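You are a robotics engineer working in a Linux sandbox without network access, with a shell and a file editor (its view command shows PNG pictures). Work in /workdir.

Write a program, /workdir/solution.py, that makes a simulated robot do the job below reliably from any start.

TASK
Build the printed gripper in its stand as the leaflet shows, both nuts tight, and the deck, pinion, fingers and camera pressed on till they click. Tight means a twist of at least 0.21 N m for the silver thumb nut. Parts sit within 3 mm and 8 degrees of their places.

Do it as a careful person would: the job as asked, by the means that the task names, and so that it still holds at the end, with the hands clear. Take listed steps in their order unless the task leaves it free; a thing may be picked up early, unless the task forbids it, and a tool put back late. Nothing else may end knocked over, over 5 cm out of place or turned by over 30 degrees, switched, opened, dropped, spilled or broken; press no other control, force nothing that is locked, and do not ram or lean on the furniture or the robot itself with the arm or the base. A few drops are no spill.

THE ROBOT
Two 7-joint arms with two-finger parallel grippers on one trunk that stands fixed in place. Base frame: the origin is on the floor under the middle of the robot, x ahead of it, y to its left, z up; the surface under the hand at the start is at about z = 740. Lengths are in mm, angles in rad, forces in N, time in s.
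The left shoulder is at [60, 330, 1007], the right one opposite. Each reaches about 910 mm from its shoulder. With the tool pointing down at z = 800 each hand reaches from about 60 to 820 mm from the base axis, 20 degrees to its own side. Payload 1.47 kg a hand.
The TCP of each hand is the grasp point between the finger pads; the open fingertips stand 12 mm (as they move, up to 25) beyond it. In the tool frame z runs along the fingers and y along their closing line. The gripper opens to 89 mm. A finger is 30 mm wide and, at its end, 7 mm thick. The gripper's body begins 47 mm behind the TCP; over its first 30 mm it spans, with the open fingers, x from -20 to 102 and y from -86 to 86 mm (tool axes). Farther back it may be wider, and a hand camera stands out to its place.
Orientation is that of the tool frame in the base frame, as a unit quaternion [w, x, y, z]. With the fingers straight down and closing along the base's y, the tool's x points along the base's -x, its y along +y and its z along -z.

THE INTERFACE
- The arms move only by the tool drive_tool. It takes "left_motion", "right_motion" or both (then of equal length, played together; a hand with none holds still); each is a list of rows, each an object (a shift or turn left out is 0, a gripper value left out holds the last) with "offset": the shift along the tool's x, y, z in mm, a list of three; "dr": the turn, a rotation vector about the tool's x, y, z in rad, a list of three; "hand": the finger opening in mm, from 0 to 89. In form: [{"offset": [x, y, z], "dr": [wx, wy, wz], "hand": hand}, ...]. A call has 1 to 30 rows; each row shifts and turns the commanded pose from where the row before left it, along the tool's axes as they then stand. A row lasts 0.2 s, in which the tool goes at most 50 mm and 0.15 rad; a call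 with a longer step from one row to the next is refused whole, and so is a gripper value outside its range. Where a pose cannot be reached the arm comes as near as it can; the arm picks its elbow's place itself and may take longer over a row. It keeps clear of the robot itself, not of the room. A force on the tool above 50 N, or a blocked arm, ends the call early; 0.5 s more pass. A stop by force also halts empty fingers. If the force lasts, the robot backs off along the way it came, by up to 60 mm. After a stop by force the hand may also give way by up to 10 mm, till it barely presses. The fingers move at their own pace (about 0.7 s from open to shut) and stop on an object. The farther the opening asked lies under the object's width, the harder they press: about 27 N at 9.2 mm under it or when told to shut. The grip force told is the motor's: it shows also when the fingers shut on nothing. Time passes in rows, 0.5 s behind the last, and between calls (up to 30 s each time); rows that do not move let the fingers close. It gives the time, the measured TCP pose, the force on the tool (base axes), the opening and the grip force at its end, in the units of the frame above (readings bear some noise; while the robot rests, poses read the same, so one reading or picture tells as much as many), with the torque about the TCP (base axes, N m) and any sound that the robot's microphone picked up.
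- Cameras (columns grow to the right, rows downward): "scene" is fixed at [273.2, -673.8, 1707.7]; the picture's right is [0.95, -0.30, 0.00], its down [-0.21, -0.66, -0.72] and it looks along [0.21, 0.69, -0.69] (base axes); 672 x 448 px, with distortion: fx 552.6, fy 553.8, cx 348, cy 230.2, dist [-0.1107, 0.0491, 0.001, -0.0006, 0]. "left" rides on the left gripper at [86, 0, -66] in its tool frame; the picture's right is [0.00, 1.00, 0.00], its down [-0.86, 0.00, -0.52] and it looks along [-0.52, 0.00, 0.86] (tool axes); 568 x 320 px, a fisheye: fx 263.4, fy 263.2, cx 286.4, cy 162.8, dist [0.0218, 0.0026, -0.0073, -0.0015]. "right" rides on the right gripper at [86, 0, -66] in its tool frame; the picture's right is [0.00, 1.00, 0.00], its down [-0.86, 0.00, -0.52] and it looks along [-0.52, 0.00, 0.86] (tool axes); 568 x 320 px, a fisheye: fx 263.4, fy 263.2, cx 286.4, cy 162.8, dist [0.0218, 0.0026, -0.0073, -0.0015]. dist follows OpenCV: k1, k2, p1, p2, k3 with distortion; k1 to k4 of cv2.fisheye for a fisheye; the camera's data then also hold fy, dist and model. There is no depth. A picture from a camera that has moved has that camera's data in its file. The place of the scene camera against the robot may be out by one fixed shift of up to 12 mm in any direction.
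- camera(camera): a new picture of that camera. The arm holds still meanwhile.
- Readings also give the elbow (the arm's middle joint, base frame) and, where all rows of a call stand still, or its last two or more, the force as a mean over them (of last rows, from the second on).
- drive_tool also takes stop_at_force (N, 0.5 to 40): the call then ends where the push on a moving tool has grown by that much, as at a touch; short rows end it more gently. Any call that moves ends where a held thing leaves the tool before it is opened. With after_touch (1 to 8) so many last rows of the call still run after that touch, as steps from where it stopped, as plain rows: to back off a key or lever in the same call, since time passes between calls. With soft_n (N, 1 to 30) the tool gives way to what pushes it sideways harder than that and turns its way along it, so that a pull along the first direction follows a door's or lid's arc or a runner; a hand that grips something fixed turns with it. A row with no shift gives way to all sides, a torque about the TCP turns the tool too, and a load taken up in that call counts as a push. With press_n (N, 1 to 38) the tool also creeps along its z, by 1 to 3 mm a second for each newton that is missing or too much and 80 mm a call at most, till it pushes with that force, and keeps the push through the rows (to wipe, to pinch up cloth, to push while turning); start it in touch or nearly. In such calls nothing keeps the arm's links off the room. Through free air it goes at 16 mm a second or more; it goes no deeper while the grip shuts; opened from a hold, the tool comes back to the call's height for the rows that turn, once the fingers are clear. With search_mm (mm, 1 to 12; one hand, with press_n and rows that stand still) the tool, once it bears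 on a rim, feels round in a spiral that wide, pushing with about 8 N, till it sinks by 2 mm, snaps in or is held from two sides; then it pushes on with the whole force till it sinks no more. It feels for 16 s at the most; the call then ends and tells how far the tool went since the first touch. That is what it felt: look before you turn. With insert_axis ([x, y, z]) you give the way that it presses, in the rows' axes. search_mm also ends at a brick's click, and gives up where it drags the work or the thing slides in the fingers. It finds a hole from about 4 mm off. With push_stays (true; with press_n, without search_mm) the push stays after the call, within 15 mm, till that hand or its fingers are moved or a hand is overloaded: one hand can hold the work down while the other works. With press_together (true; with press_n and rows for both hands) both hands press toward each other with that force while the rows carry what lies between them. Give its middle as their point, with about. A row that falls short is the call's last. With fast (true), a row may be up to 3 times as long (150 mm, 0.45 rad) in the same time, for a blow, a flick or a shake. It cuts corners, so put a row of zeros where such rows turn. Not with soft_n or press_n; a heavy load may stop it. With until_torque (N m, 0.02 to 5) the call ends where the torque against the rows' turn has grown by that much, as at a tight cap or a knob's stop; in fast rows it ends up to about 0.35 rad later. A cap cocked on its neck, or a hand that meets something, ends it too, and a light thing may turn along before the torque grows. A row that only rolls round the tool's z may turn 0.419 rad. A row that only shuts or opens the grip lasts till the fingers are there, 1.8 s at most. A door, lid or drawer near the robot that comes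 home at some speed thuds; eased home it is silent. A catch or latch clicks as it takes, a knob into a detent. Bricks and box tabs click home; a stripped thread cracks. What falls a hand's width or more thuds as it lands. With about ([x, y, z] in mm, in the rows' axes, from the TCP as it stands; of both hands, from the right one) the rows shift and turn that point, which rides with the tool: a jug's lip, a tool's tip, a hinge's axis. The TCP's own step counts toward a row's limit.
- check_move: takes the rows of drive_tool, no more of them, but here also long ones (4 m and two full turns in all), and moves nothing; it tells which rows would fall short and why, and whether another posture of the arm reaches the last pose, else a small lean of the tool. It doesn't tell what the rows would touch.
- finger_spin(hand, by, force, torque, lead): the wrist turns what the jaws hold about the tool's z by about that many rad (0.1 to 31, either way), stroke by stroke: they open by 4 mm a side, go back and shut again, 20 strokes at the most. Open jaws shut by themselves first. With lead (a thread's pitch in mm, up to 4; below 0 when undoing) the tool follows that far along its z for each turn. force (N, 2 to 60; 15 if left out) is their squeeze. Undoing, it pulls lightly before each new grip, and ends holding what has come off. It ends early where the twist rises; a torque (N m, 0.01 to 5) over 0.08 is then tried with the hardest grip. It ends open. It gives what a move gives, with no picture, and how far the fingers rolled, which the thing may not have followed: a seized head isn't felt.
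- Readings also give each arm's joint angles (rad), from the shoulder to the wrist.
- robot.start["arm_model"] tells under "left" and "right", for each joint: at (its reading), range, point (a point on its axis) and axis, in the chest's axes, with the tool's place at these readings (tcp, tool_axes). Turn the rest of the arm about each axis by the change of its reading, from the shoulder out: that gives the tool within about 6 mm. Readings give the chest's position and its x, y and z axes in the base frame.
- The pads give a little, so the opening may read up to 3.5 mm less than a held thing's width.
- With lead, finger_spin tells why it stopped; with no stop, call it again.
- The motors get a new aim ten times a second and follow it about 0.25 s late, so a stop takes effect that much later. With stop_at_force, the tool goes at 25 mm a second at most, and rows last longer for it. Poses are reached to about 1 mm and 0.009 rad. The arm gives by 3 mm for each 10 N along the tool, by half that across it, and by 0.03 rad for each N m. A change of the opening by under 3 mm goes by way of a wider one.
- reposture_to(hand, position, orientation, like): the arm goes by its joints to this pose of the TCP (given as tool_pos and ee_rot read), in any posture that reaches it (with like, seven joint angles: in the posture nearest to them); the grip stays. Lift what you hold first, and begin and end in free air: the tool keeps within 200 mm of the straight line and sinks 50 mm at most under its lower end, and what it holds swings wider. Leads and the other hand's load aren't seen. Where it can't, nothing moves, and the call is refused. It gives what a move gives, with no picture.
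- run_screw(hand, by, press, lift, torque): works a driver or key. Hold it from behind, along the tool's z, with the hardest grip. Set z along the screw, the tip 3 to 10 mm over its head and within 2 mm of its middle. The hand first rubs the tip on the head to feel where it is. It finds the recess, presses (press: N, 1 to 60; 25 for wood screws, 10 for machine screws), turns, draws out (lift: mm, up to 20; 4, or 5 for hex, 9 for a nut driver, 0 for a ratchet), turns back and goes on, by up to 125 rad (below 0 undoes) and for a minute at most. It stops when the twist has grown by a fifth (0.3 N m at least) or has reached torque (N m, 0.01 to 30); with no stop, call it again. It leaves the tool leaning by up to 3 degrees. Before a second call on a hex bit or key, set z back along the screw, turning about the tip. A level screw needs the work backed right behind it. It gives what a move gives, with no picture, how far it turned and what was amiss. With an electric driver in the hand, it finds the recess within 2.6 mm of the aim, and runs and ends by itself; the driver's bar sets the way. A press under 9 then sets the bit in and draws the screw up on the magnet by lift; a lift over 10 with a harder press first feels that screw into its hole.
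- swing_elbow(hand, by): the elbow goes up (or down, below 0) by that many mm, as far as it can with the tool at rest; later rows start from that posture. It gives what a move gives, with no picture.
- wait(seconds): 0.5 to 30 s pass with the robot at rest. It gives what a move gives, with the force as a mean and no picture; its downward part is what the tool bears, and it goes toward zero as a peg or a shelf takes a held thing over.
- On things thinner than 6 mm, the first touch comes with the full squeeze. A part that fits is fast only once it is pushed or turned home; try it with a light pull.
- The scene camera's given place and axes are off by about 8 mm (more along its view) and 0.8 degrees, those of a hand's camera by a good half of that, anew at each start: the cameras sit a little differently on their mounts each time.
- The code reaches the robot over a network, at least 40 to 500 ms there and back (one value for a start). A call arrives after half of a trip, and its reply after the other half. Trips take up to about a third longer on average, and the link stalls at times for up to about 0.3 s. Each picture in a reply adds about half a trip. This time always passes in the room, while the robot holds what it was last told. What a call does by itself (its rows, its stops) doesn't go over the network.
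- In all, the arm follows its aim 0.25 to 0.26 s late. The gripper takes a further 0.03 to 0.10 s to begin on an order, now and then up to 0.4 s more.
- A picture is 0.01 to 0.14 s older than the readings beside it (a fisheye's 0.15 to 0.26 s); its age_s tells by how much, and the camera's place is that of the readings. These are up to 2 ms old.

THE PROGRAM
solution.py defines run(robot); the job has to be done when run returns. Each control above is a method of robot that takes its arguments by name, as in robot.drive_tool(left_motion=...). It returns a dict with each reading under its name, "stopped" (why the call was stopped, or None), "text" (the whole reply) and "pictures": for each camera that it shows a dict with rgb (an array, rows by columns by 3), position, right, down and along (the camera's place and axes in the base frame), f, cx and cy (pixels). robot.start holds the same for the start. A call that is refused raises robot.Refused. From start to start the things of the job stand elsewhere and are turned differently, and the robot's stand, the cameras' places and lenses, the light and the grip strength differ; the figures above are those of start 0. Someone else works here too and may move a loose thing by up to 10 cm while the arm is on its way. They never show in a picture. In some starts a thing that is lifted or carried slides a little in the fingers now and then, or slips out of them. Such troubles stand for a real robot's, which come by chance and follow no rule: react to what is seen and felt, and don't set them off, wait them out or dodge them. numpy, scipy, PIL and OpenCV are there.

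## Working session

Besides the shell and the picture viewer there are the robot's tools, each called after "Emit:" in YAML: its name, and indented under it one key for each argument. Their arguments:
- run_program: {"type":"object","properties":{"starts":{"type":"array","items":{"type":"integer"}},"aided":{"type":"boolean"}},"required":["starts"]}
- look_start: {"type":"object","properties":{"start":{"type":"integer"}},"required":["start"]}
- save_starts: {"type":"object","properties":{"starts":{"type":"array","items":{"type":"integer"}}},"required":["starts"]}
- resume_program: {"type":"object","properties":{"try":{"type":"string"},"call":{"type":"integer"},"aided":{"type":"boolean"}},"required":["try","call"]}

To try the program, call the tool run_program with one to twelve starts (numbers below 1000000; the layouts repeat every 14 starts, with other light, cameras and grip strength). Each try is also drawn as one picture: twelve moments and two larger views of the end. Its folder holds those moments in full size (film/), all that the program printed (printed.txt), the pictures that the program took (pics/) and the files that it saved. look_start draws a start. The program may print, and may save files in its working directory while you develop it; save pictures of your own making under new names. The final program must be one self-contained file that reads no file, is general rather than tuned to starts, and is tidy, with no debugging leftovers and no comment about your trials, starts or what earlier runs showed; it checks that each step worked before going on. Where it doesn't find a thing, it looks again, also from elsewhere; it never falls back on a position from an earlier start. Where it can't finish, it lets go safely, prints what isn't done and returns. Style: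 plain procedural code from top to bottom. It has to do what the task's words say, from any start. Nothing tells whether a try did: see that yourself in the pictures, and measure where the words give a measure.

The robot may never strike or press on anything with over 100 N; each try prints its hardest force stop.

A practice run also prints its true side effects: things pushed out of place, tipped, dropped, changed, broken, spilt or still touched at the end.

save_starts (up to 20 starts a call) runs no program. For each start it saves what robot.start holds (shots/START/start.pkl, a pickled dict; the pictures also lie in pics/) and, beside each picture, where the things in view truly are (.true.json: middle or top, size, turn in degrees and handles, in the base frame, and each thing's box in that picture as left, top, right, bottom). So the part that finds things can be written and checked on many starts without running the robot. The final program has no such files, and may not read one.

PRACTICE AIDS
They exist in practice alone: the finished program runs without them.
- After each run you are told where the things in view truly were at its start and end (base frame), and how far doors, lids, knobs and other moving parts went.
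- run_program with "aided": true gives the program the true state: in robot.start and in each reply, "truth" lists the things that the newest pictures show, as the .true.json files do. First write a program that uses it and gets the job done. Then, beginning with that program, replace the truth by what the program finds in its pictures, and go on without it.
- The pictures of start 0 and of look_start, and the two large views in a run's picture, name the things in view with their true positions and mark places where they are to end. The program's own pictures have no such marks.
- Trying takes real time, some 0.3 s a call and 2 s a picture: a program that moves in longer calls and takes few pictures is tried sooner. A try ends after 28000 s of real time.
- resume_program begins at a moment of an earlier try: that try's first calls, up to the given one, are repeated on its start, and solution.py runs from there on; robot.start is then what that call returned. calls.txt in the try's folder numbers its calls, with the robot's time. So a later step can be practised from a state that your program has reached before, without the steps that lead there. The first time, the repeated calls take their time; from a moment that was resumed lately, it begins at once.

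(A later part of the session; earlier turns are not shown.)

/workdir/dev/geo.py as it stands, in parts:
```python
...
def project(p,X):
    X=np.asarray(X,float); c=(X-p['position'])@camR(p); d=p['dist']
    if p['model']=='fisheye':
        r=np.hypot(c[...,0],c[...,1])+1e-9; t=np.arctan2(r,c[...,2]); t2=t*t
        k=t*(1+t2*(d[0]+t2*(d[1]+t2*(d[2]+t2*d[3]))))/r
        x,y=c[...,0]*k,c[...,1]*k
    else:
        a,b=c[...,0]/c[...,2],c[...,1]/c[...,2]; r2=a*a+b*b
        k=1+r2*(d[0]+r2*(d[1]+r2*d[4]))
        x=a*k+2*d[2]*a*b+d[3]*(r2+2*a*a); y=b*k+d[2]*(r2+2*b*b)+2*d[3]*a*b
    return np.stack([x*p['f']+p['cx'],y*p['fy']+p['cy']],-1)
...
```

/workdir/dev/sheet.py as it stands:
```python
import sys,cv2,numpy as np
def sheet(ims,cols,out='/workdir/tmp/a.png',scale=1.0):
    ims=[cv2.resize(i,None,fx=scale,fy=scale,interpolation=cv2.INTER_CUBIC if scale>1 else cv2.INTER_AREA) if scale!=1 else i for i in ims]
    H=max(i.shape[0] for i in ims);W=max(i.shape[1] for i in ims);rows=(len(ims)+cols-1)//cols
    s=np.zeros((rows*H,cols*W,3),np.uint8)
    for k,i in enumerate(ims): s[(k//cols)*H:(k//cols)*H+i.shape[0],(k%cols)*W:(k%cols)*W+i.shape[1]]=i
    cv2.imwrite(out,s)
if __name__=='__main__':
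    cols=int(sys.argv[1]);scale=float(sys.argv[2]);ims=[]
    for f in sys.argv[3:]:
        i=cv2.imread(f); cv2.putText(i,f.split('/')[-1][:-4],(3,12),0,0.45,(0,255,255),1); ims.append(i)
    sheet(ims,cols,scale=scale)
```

```bash
cd /workdir; sed -n '13,34p' runs/003_start2/printed.txt | cut -c1-170; python3 - <<'E'
import pickle,numpy as np
L=pickle.load(open('runs/003_start2/log.pkl','rb'))
print(len(L))
for d in L[:45:2]: print(d['tag'],np.round(d['poses']['left'][0]),np.round(d['q'],2))
E
```

```text
left t 37.1 at [631.8 178.5 822.4] err [-3.  -2.  -2.9] [ 0.35  0.11 -0.35] q [ 0.3   0.9   0.19  1.15 -0.51  1.52 -0.65]
stand 7 [-0.12  0.24  0.36  2.31 -1.22  0.38 -1.47]
left t 68.9 at [420.1 386.4 821. ] err [-1.3  2.  -5. ] [ 0.18 -0.47 -0.09] q [ 0.62  0.4  -0.97  2.17  0.54  1.31  0.09]
left t 73.0 at [403.7 350.7 822.9] err [-1.9 -0.2  4.3] [-0.23  0.28 -0.09] q [ 0.71 -0.21 -0.8   2.67 -0.24  0.64  2.13]
case 9 [ 0.61 -0.62 -1.21  2.94 -0.2   0.32  1.97]
STOP stopped in row 10 (left hand): the arm was blocked (forearm on something outside); the commanded pose is now the measured one
left t 85.1 at [606.9 387.2 860.5] err [ -3.4 -28.8  35.2] [21.08  5.29 36.53] q [ 2.23 -0.7  -2.21  1.69 -0.38  1.15  1.89]
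STOP stopped in row 8 (left hand): the arm was blocked (forearm on something outside); the commanded pose is now the measured one
left t 100.5 at [597.2 383.  861.2] err [ 15.4 -11.   52.7] [5.21 8.25 5.86] q [ 2.22 -0.81 -2.    1.68 -0.8   1.36 -0.29]
STOP stopped in row 5 (left hand): the arm was blocked (forearm on something outside); the commanded pose is now the measured one
left t 107.6 at [588.1 363.6 860.8] err [-33.8 -45.4  55.7] [ 37.59 -26.49  12.73] q [ 2.06 -0.78 -1.8   1.96 -1.13  1.23 -1.41]
STOP stopped in row 3 (left hand): the arm was blocked (forearm on something outside); the commanded pose is now the measured one
left t 110.4 at [592.5 359.3 865.9] err [-12.5 -33.9  57.4] [12.55 -6.43 11.52] q [ 2.08 -0.74 -1.83  1.95 -1.08  1.18 -1.49]
rack 10 [ 2.08 -0.74 -1.83  1.95 -1.08  1.18 -1.49]
motor 1 [ 2.38 -0.96 -2.2   1.47 -1.37  1.27 -1.22]
STOP stopped in row 4 (left hand): the arm was blocked (forearm on something outside); the commanded pose is now the measured one
left t 125.9 at [718.5 347.7 863.5] err [ 15.6 -74.6  46.4] [12.31 14.7  -5.34] q [ 2.32 -1.02 -1.99  1.44 -0.86  1.1  -0.38]
left t 131.8 at [730.5 434.4 814.1] err [ 1.8 43.2 -3.4] [3.77 3.24 3.33] q [ 2.68 -1.06 -2.48  1.   -0.66  1.31  1.1 ]
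deck 7 [ 2.32 -0.65 -2.47  1.96 -0.34  0.22  2.8 ]
left t 146.8 at [743.8 122.9 860.4] err [-2.9  4.9 54.3] [-2.2  -1.03  1.49] q [ 3.06 -1.39 -1.62  0.67 -1.4   1.64  2.17]
cover 6 [ 2.65 -1.3  -1.74  1.62 -1.84  1.34 -1.62]
mast 7 [ 2.37 -1.39 -1.73  1.78 -1.36  0.86  3.03]
103
stand_3_-30 [595. 288. 827.] [-0.03  0.36 -0.04  2.07  0.83  0.74  1.22]
stand_2_31 [574. 235. 798.] [ 0.64  0.38 -0.59  2.37 -0.99 -0.16  1.16]
stand_1_-30 [632. 178. 822.] [ 0.3   0.9   0.19  1.15 -0.51  1.52 -0.65]
stand_0_-30 [562. 216. 825.] [-0.12  0.24  0.36  2.31 -1.22  0.38 -1.47]
case_2_-30 [379. 341. 825.] [ 0.12 -0.35 -0.06  2.94 -1.16  0.44 -1.25]
case_3_-30 [420. 342. 824.] [ 0.31  0.19 -0.17  2.26 -0.3   1.14 -0.46]
case_0_0 [390. 356. 821.] [ 0.7  -0.26 -0.81  2.71 -0.31  0.65  0.59]
case_1_0 [404. 351. 823.] [ 0.71 -0.21 -0.8   2.67 -0.24  0.64  2.13]
rack_1_-30 [558. 402. 825.] [ 1.83 -0.41 -2.07  2.46  0.07  0.1   2.26]
rack_0_-30 [607. 387. 860.] [ 2.23 -0.7  -2.21  1.69 -0.38  1.15  1.89]
rack_0_0 [582. 370. 809.] [ 2.18 -0.65 -2.16  1.97 -0.7   0.9   1.14]
rack_3_0 [597. 383. 861.] [ 2.22 -0.81 -2.    1.68 -0.8   1.36 -0.29]
rack_2_31 [588. 364. 861.] [ 2.06 -0.78 -1.8   1.96 -1.13  1.23 -1.41]
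motor_3_-30 [697. 513. 826.] [ 2.38 -0.96 -2.2   1.47 -1.37  1.27 -1.22]
deck_1_-30 [716. 354. 826.] [ 2.64 -0.98 -2.2   1.44 -1.34  1.34 -1.14]
deck_2_31 [718. 348. 864.] [ 2.32 -1.02 -1.99  1.44 -0.86  1.1  -0.38]
deck_0_0 [741. 392. 818.] [ 2.72 -1.01 -2.53  1.08 -0.56  1.2   2.63]
cover_0_-30 [734. 176. 824.] [ 2.6  -1.05 -2.2   1.44 -0.43  0.74  2.17]
cover_3_0 [729. 135. 803.] [ 2.94 -1.46 -1.65  0.89 -1.44  1.58  0.67]
cover_2_0 [748. 150. 806.] [ 3.02 -1.48 -1.63  0.71 -1.47  1.61 -1.01]
mast_1_0 [672.  84. 834.] [ 2.85 -1.4  -1.61  1.18 -1.4   1.61 -2.09]
mast_2_31 [656. 121. 830.] [ 2.35 -1.66 -1.49  1.66 -1.36  1.2  -0.6 ]
mast_3_0 [653.  83. 836.] [ 2.79 -1.32 -1.68  1.31 -1.3   1.53  1.1 ]
```

View /workdir/runs/003_start2/film.png

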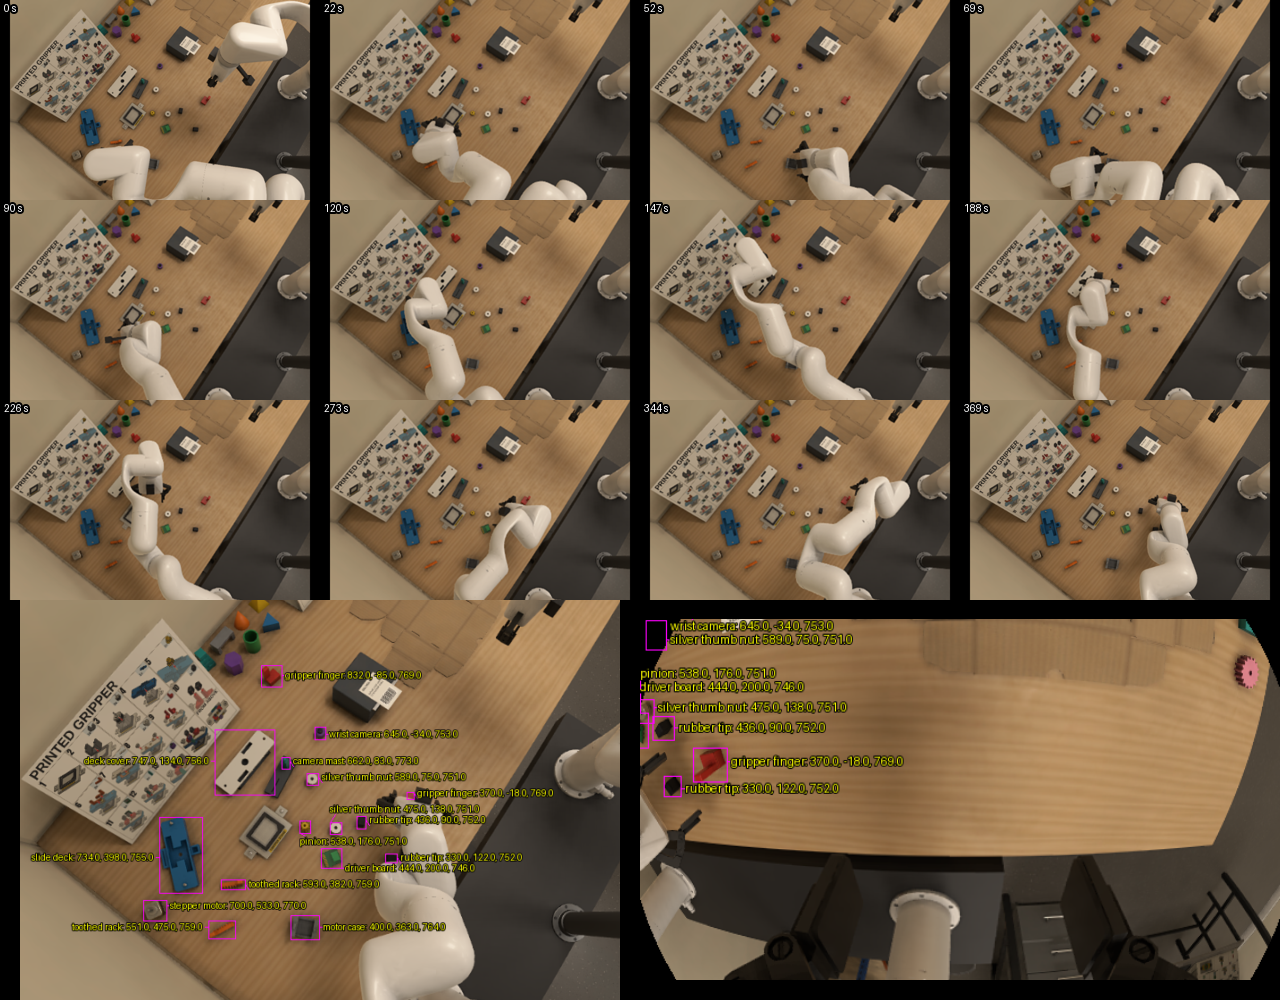

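```bash
cd /workdir
cat > dev/v.py <<'E'
import pickle,sys,numpy as np,cv2
from sheet import sheet
from geo import *
def load(run): return pickle.load(open(f'/workdir/runs/{run}/log.pkl','rb'))
def crop(d,c,r,out=380,gamma=0.75):
    uv=project(d,np.array(c,float)); s=r*263/np.linalg.norm(np.array(c)-d['position'])
    k=out/(2*s); M=np.array([[-k,0,out/2+k*uv[0]],[0,-k,out/2+k*uv[1]]])
    o=cv2.warpAffine(d['rgb'][:,:,::-1],M,(out,out),flags=cv2.INTER_CUBIC)
    o=(255*(o/255.)**gamma).astype(np.uint8)
    cv2.putText(o,d['tag'],(3,14),0,0.5,(0,255,255),1); return o
C={'stand':((615,235,748),75),'case':((400,363,764),48),'rack':((593,382,759),40),'motor':((700,533,770),45),'deck':((734,398,755),95),'cover':((747,134,756),95),'mast':((662,83,773),45),'camera':((645,-34,753),25),'pinion':((538,176,751),22),'nut':((475,138,751),22),'board':((444,200,746),32),'tip':((436,90,752),22),'finger':((370,-18,769),42)}
if __name__=='__main__':
    L=load('003_start2'); ims=[]
    for n in sys.argv[2:]:
        n,_,k=n.partition(':')
        ds=[d for d in L if d['tag'].startswith(n+'_')]
        if k: ds=[ds[int(c)] for c in k]
        ims+=[crop(d,*C[n],out=int(1900/int(sys.argv[1]))) for d in ds]
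    sheet(ims,int(sys.argv[1]))
E
cd dev; python3 v.py 5 stand:0234 case:012456 rack:01279 motor pinion:0124
```

```text
(no output)
```

View /workdir/tmp/a.png

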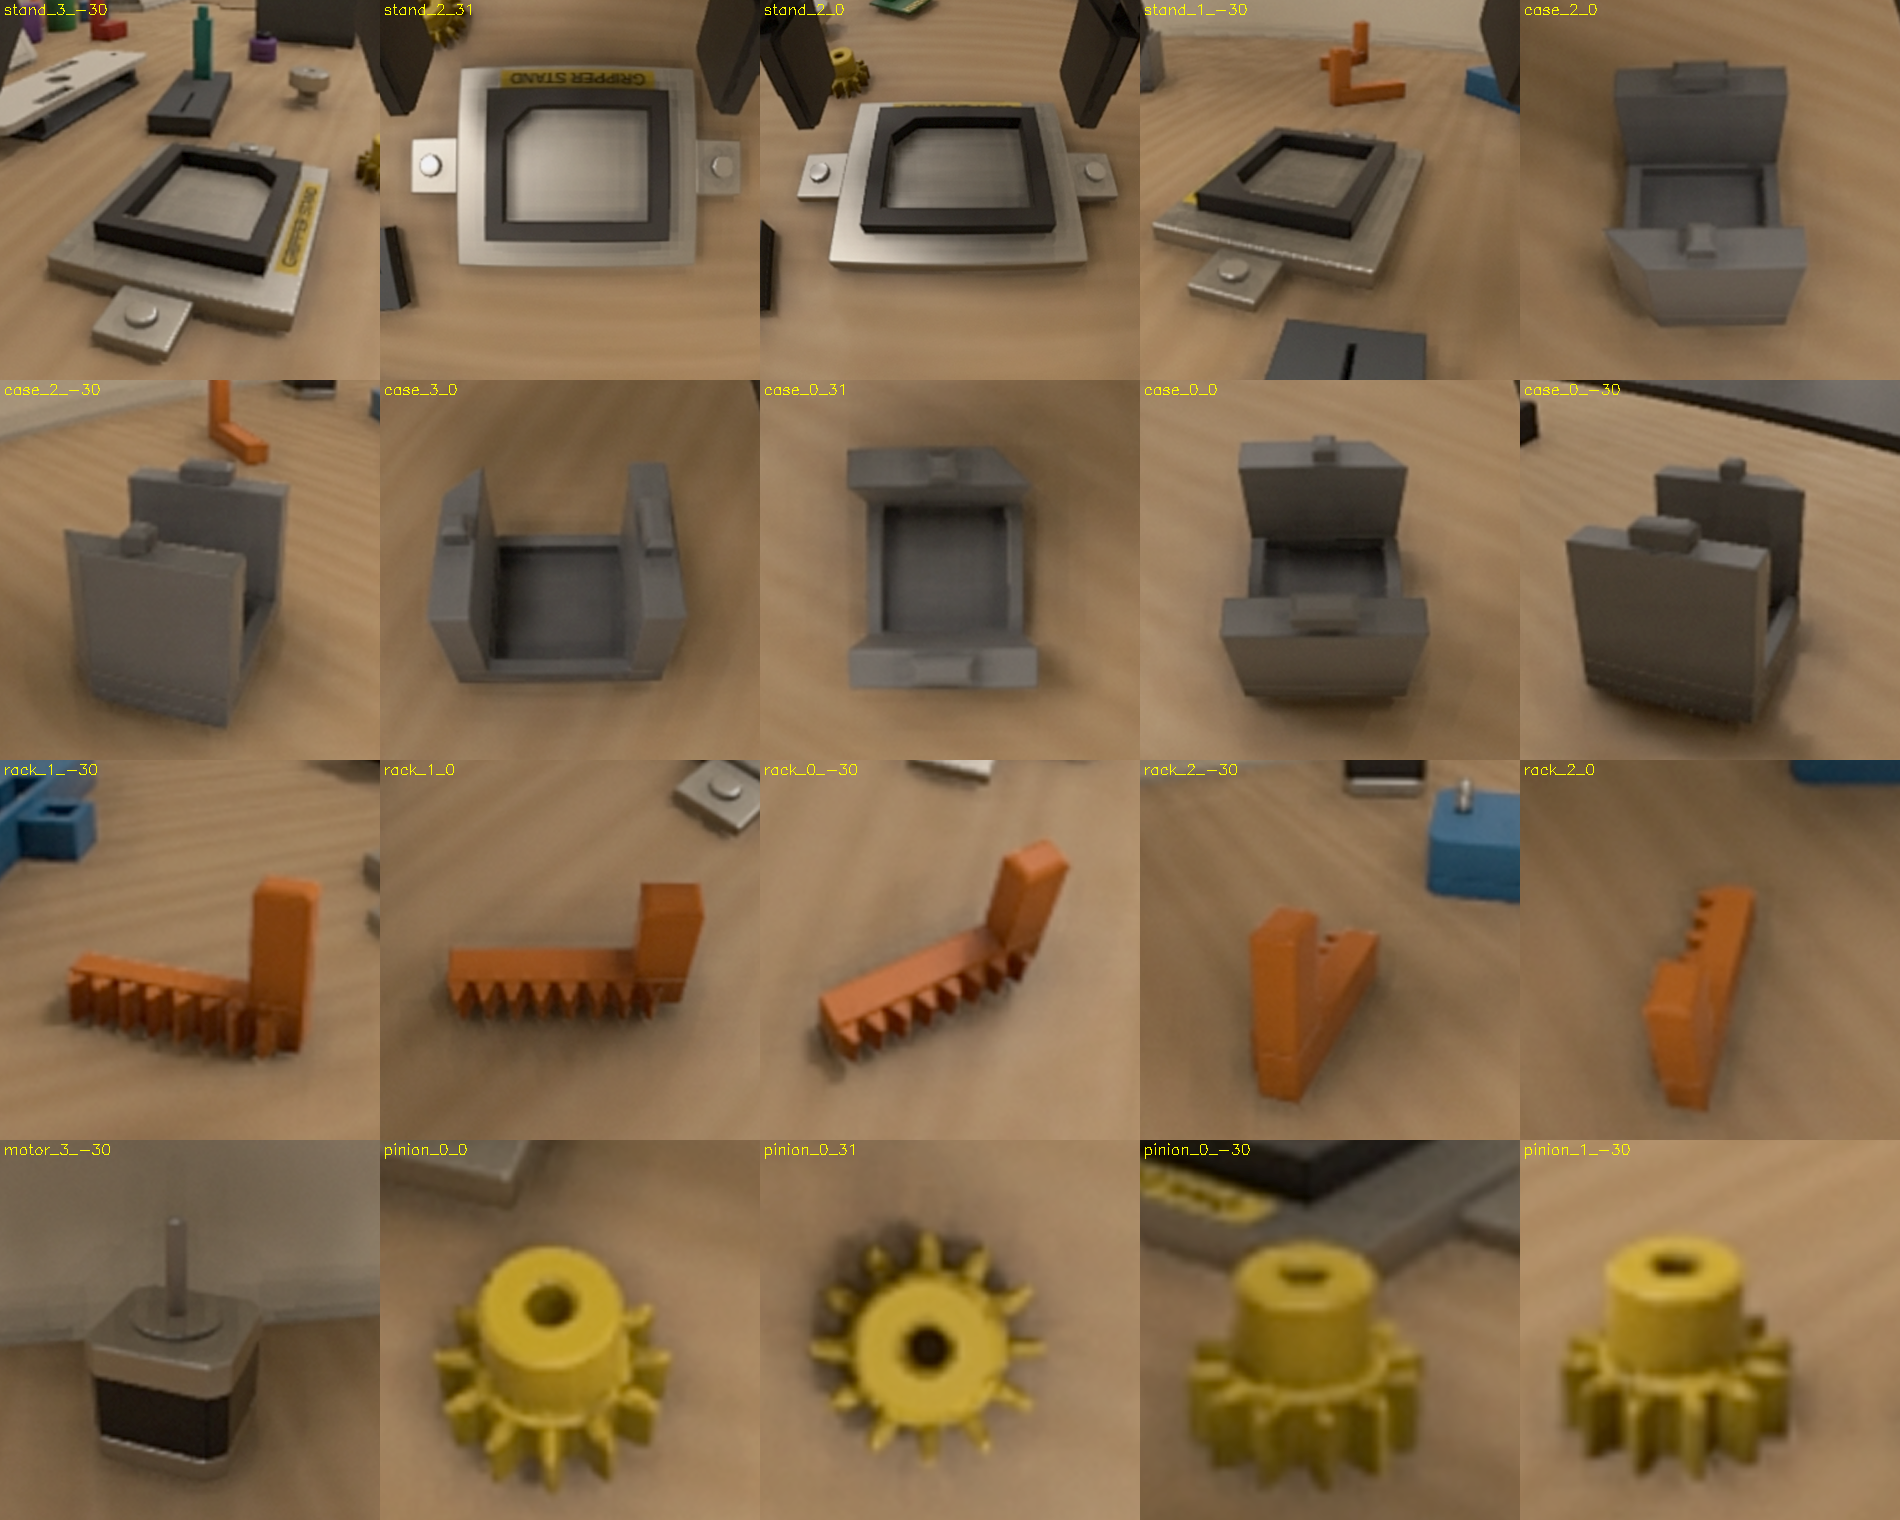

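```bash
cd /workdir/dev; python3 v.py 5 finger:012468 tip:0136 board:0135 nut:0124 camera:012 mast:0135
```

```text
(no output)
```

View /workdir/tmp/a.png

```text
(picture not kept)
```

```bash
cd /workdir/dev; python3 - <<'E'
from v import *
L=load('003_start2')
ims=[]
for t in ['deck_1_0','deck_2_0','deck_2_31','deck_0_0','deck_1_-30','cover_3_0','cover_0_0','cover_0_-30']:
    d=[d for d in L if d['tag']==t]
    if not d: print('no',t); continue
    o=(255*(d[0]['rgb'][::-1,::-1,::-1]/255.)**0.7).astype(np.uint8)[:,84:484].copy(); cv2.putText(o,t,(3,14),0,0.5,(0,255,255),1); ims.append(o)
sheet(ims[:6],3,out='/workdir/tmp/b.png',scale=1.55)
E
```

```text
(no output)
```

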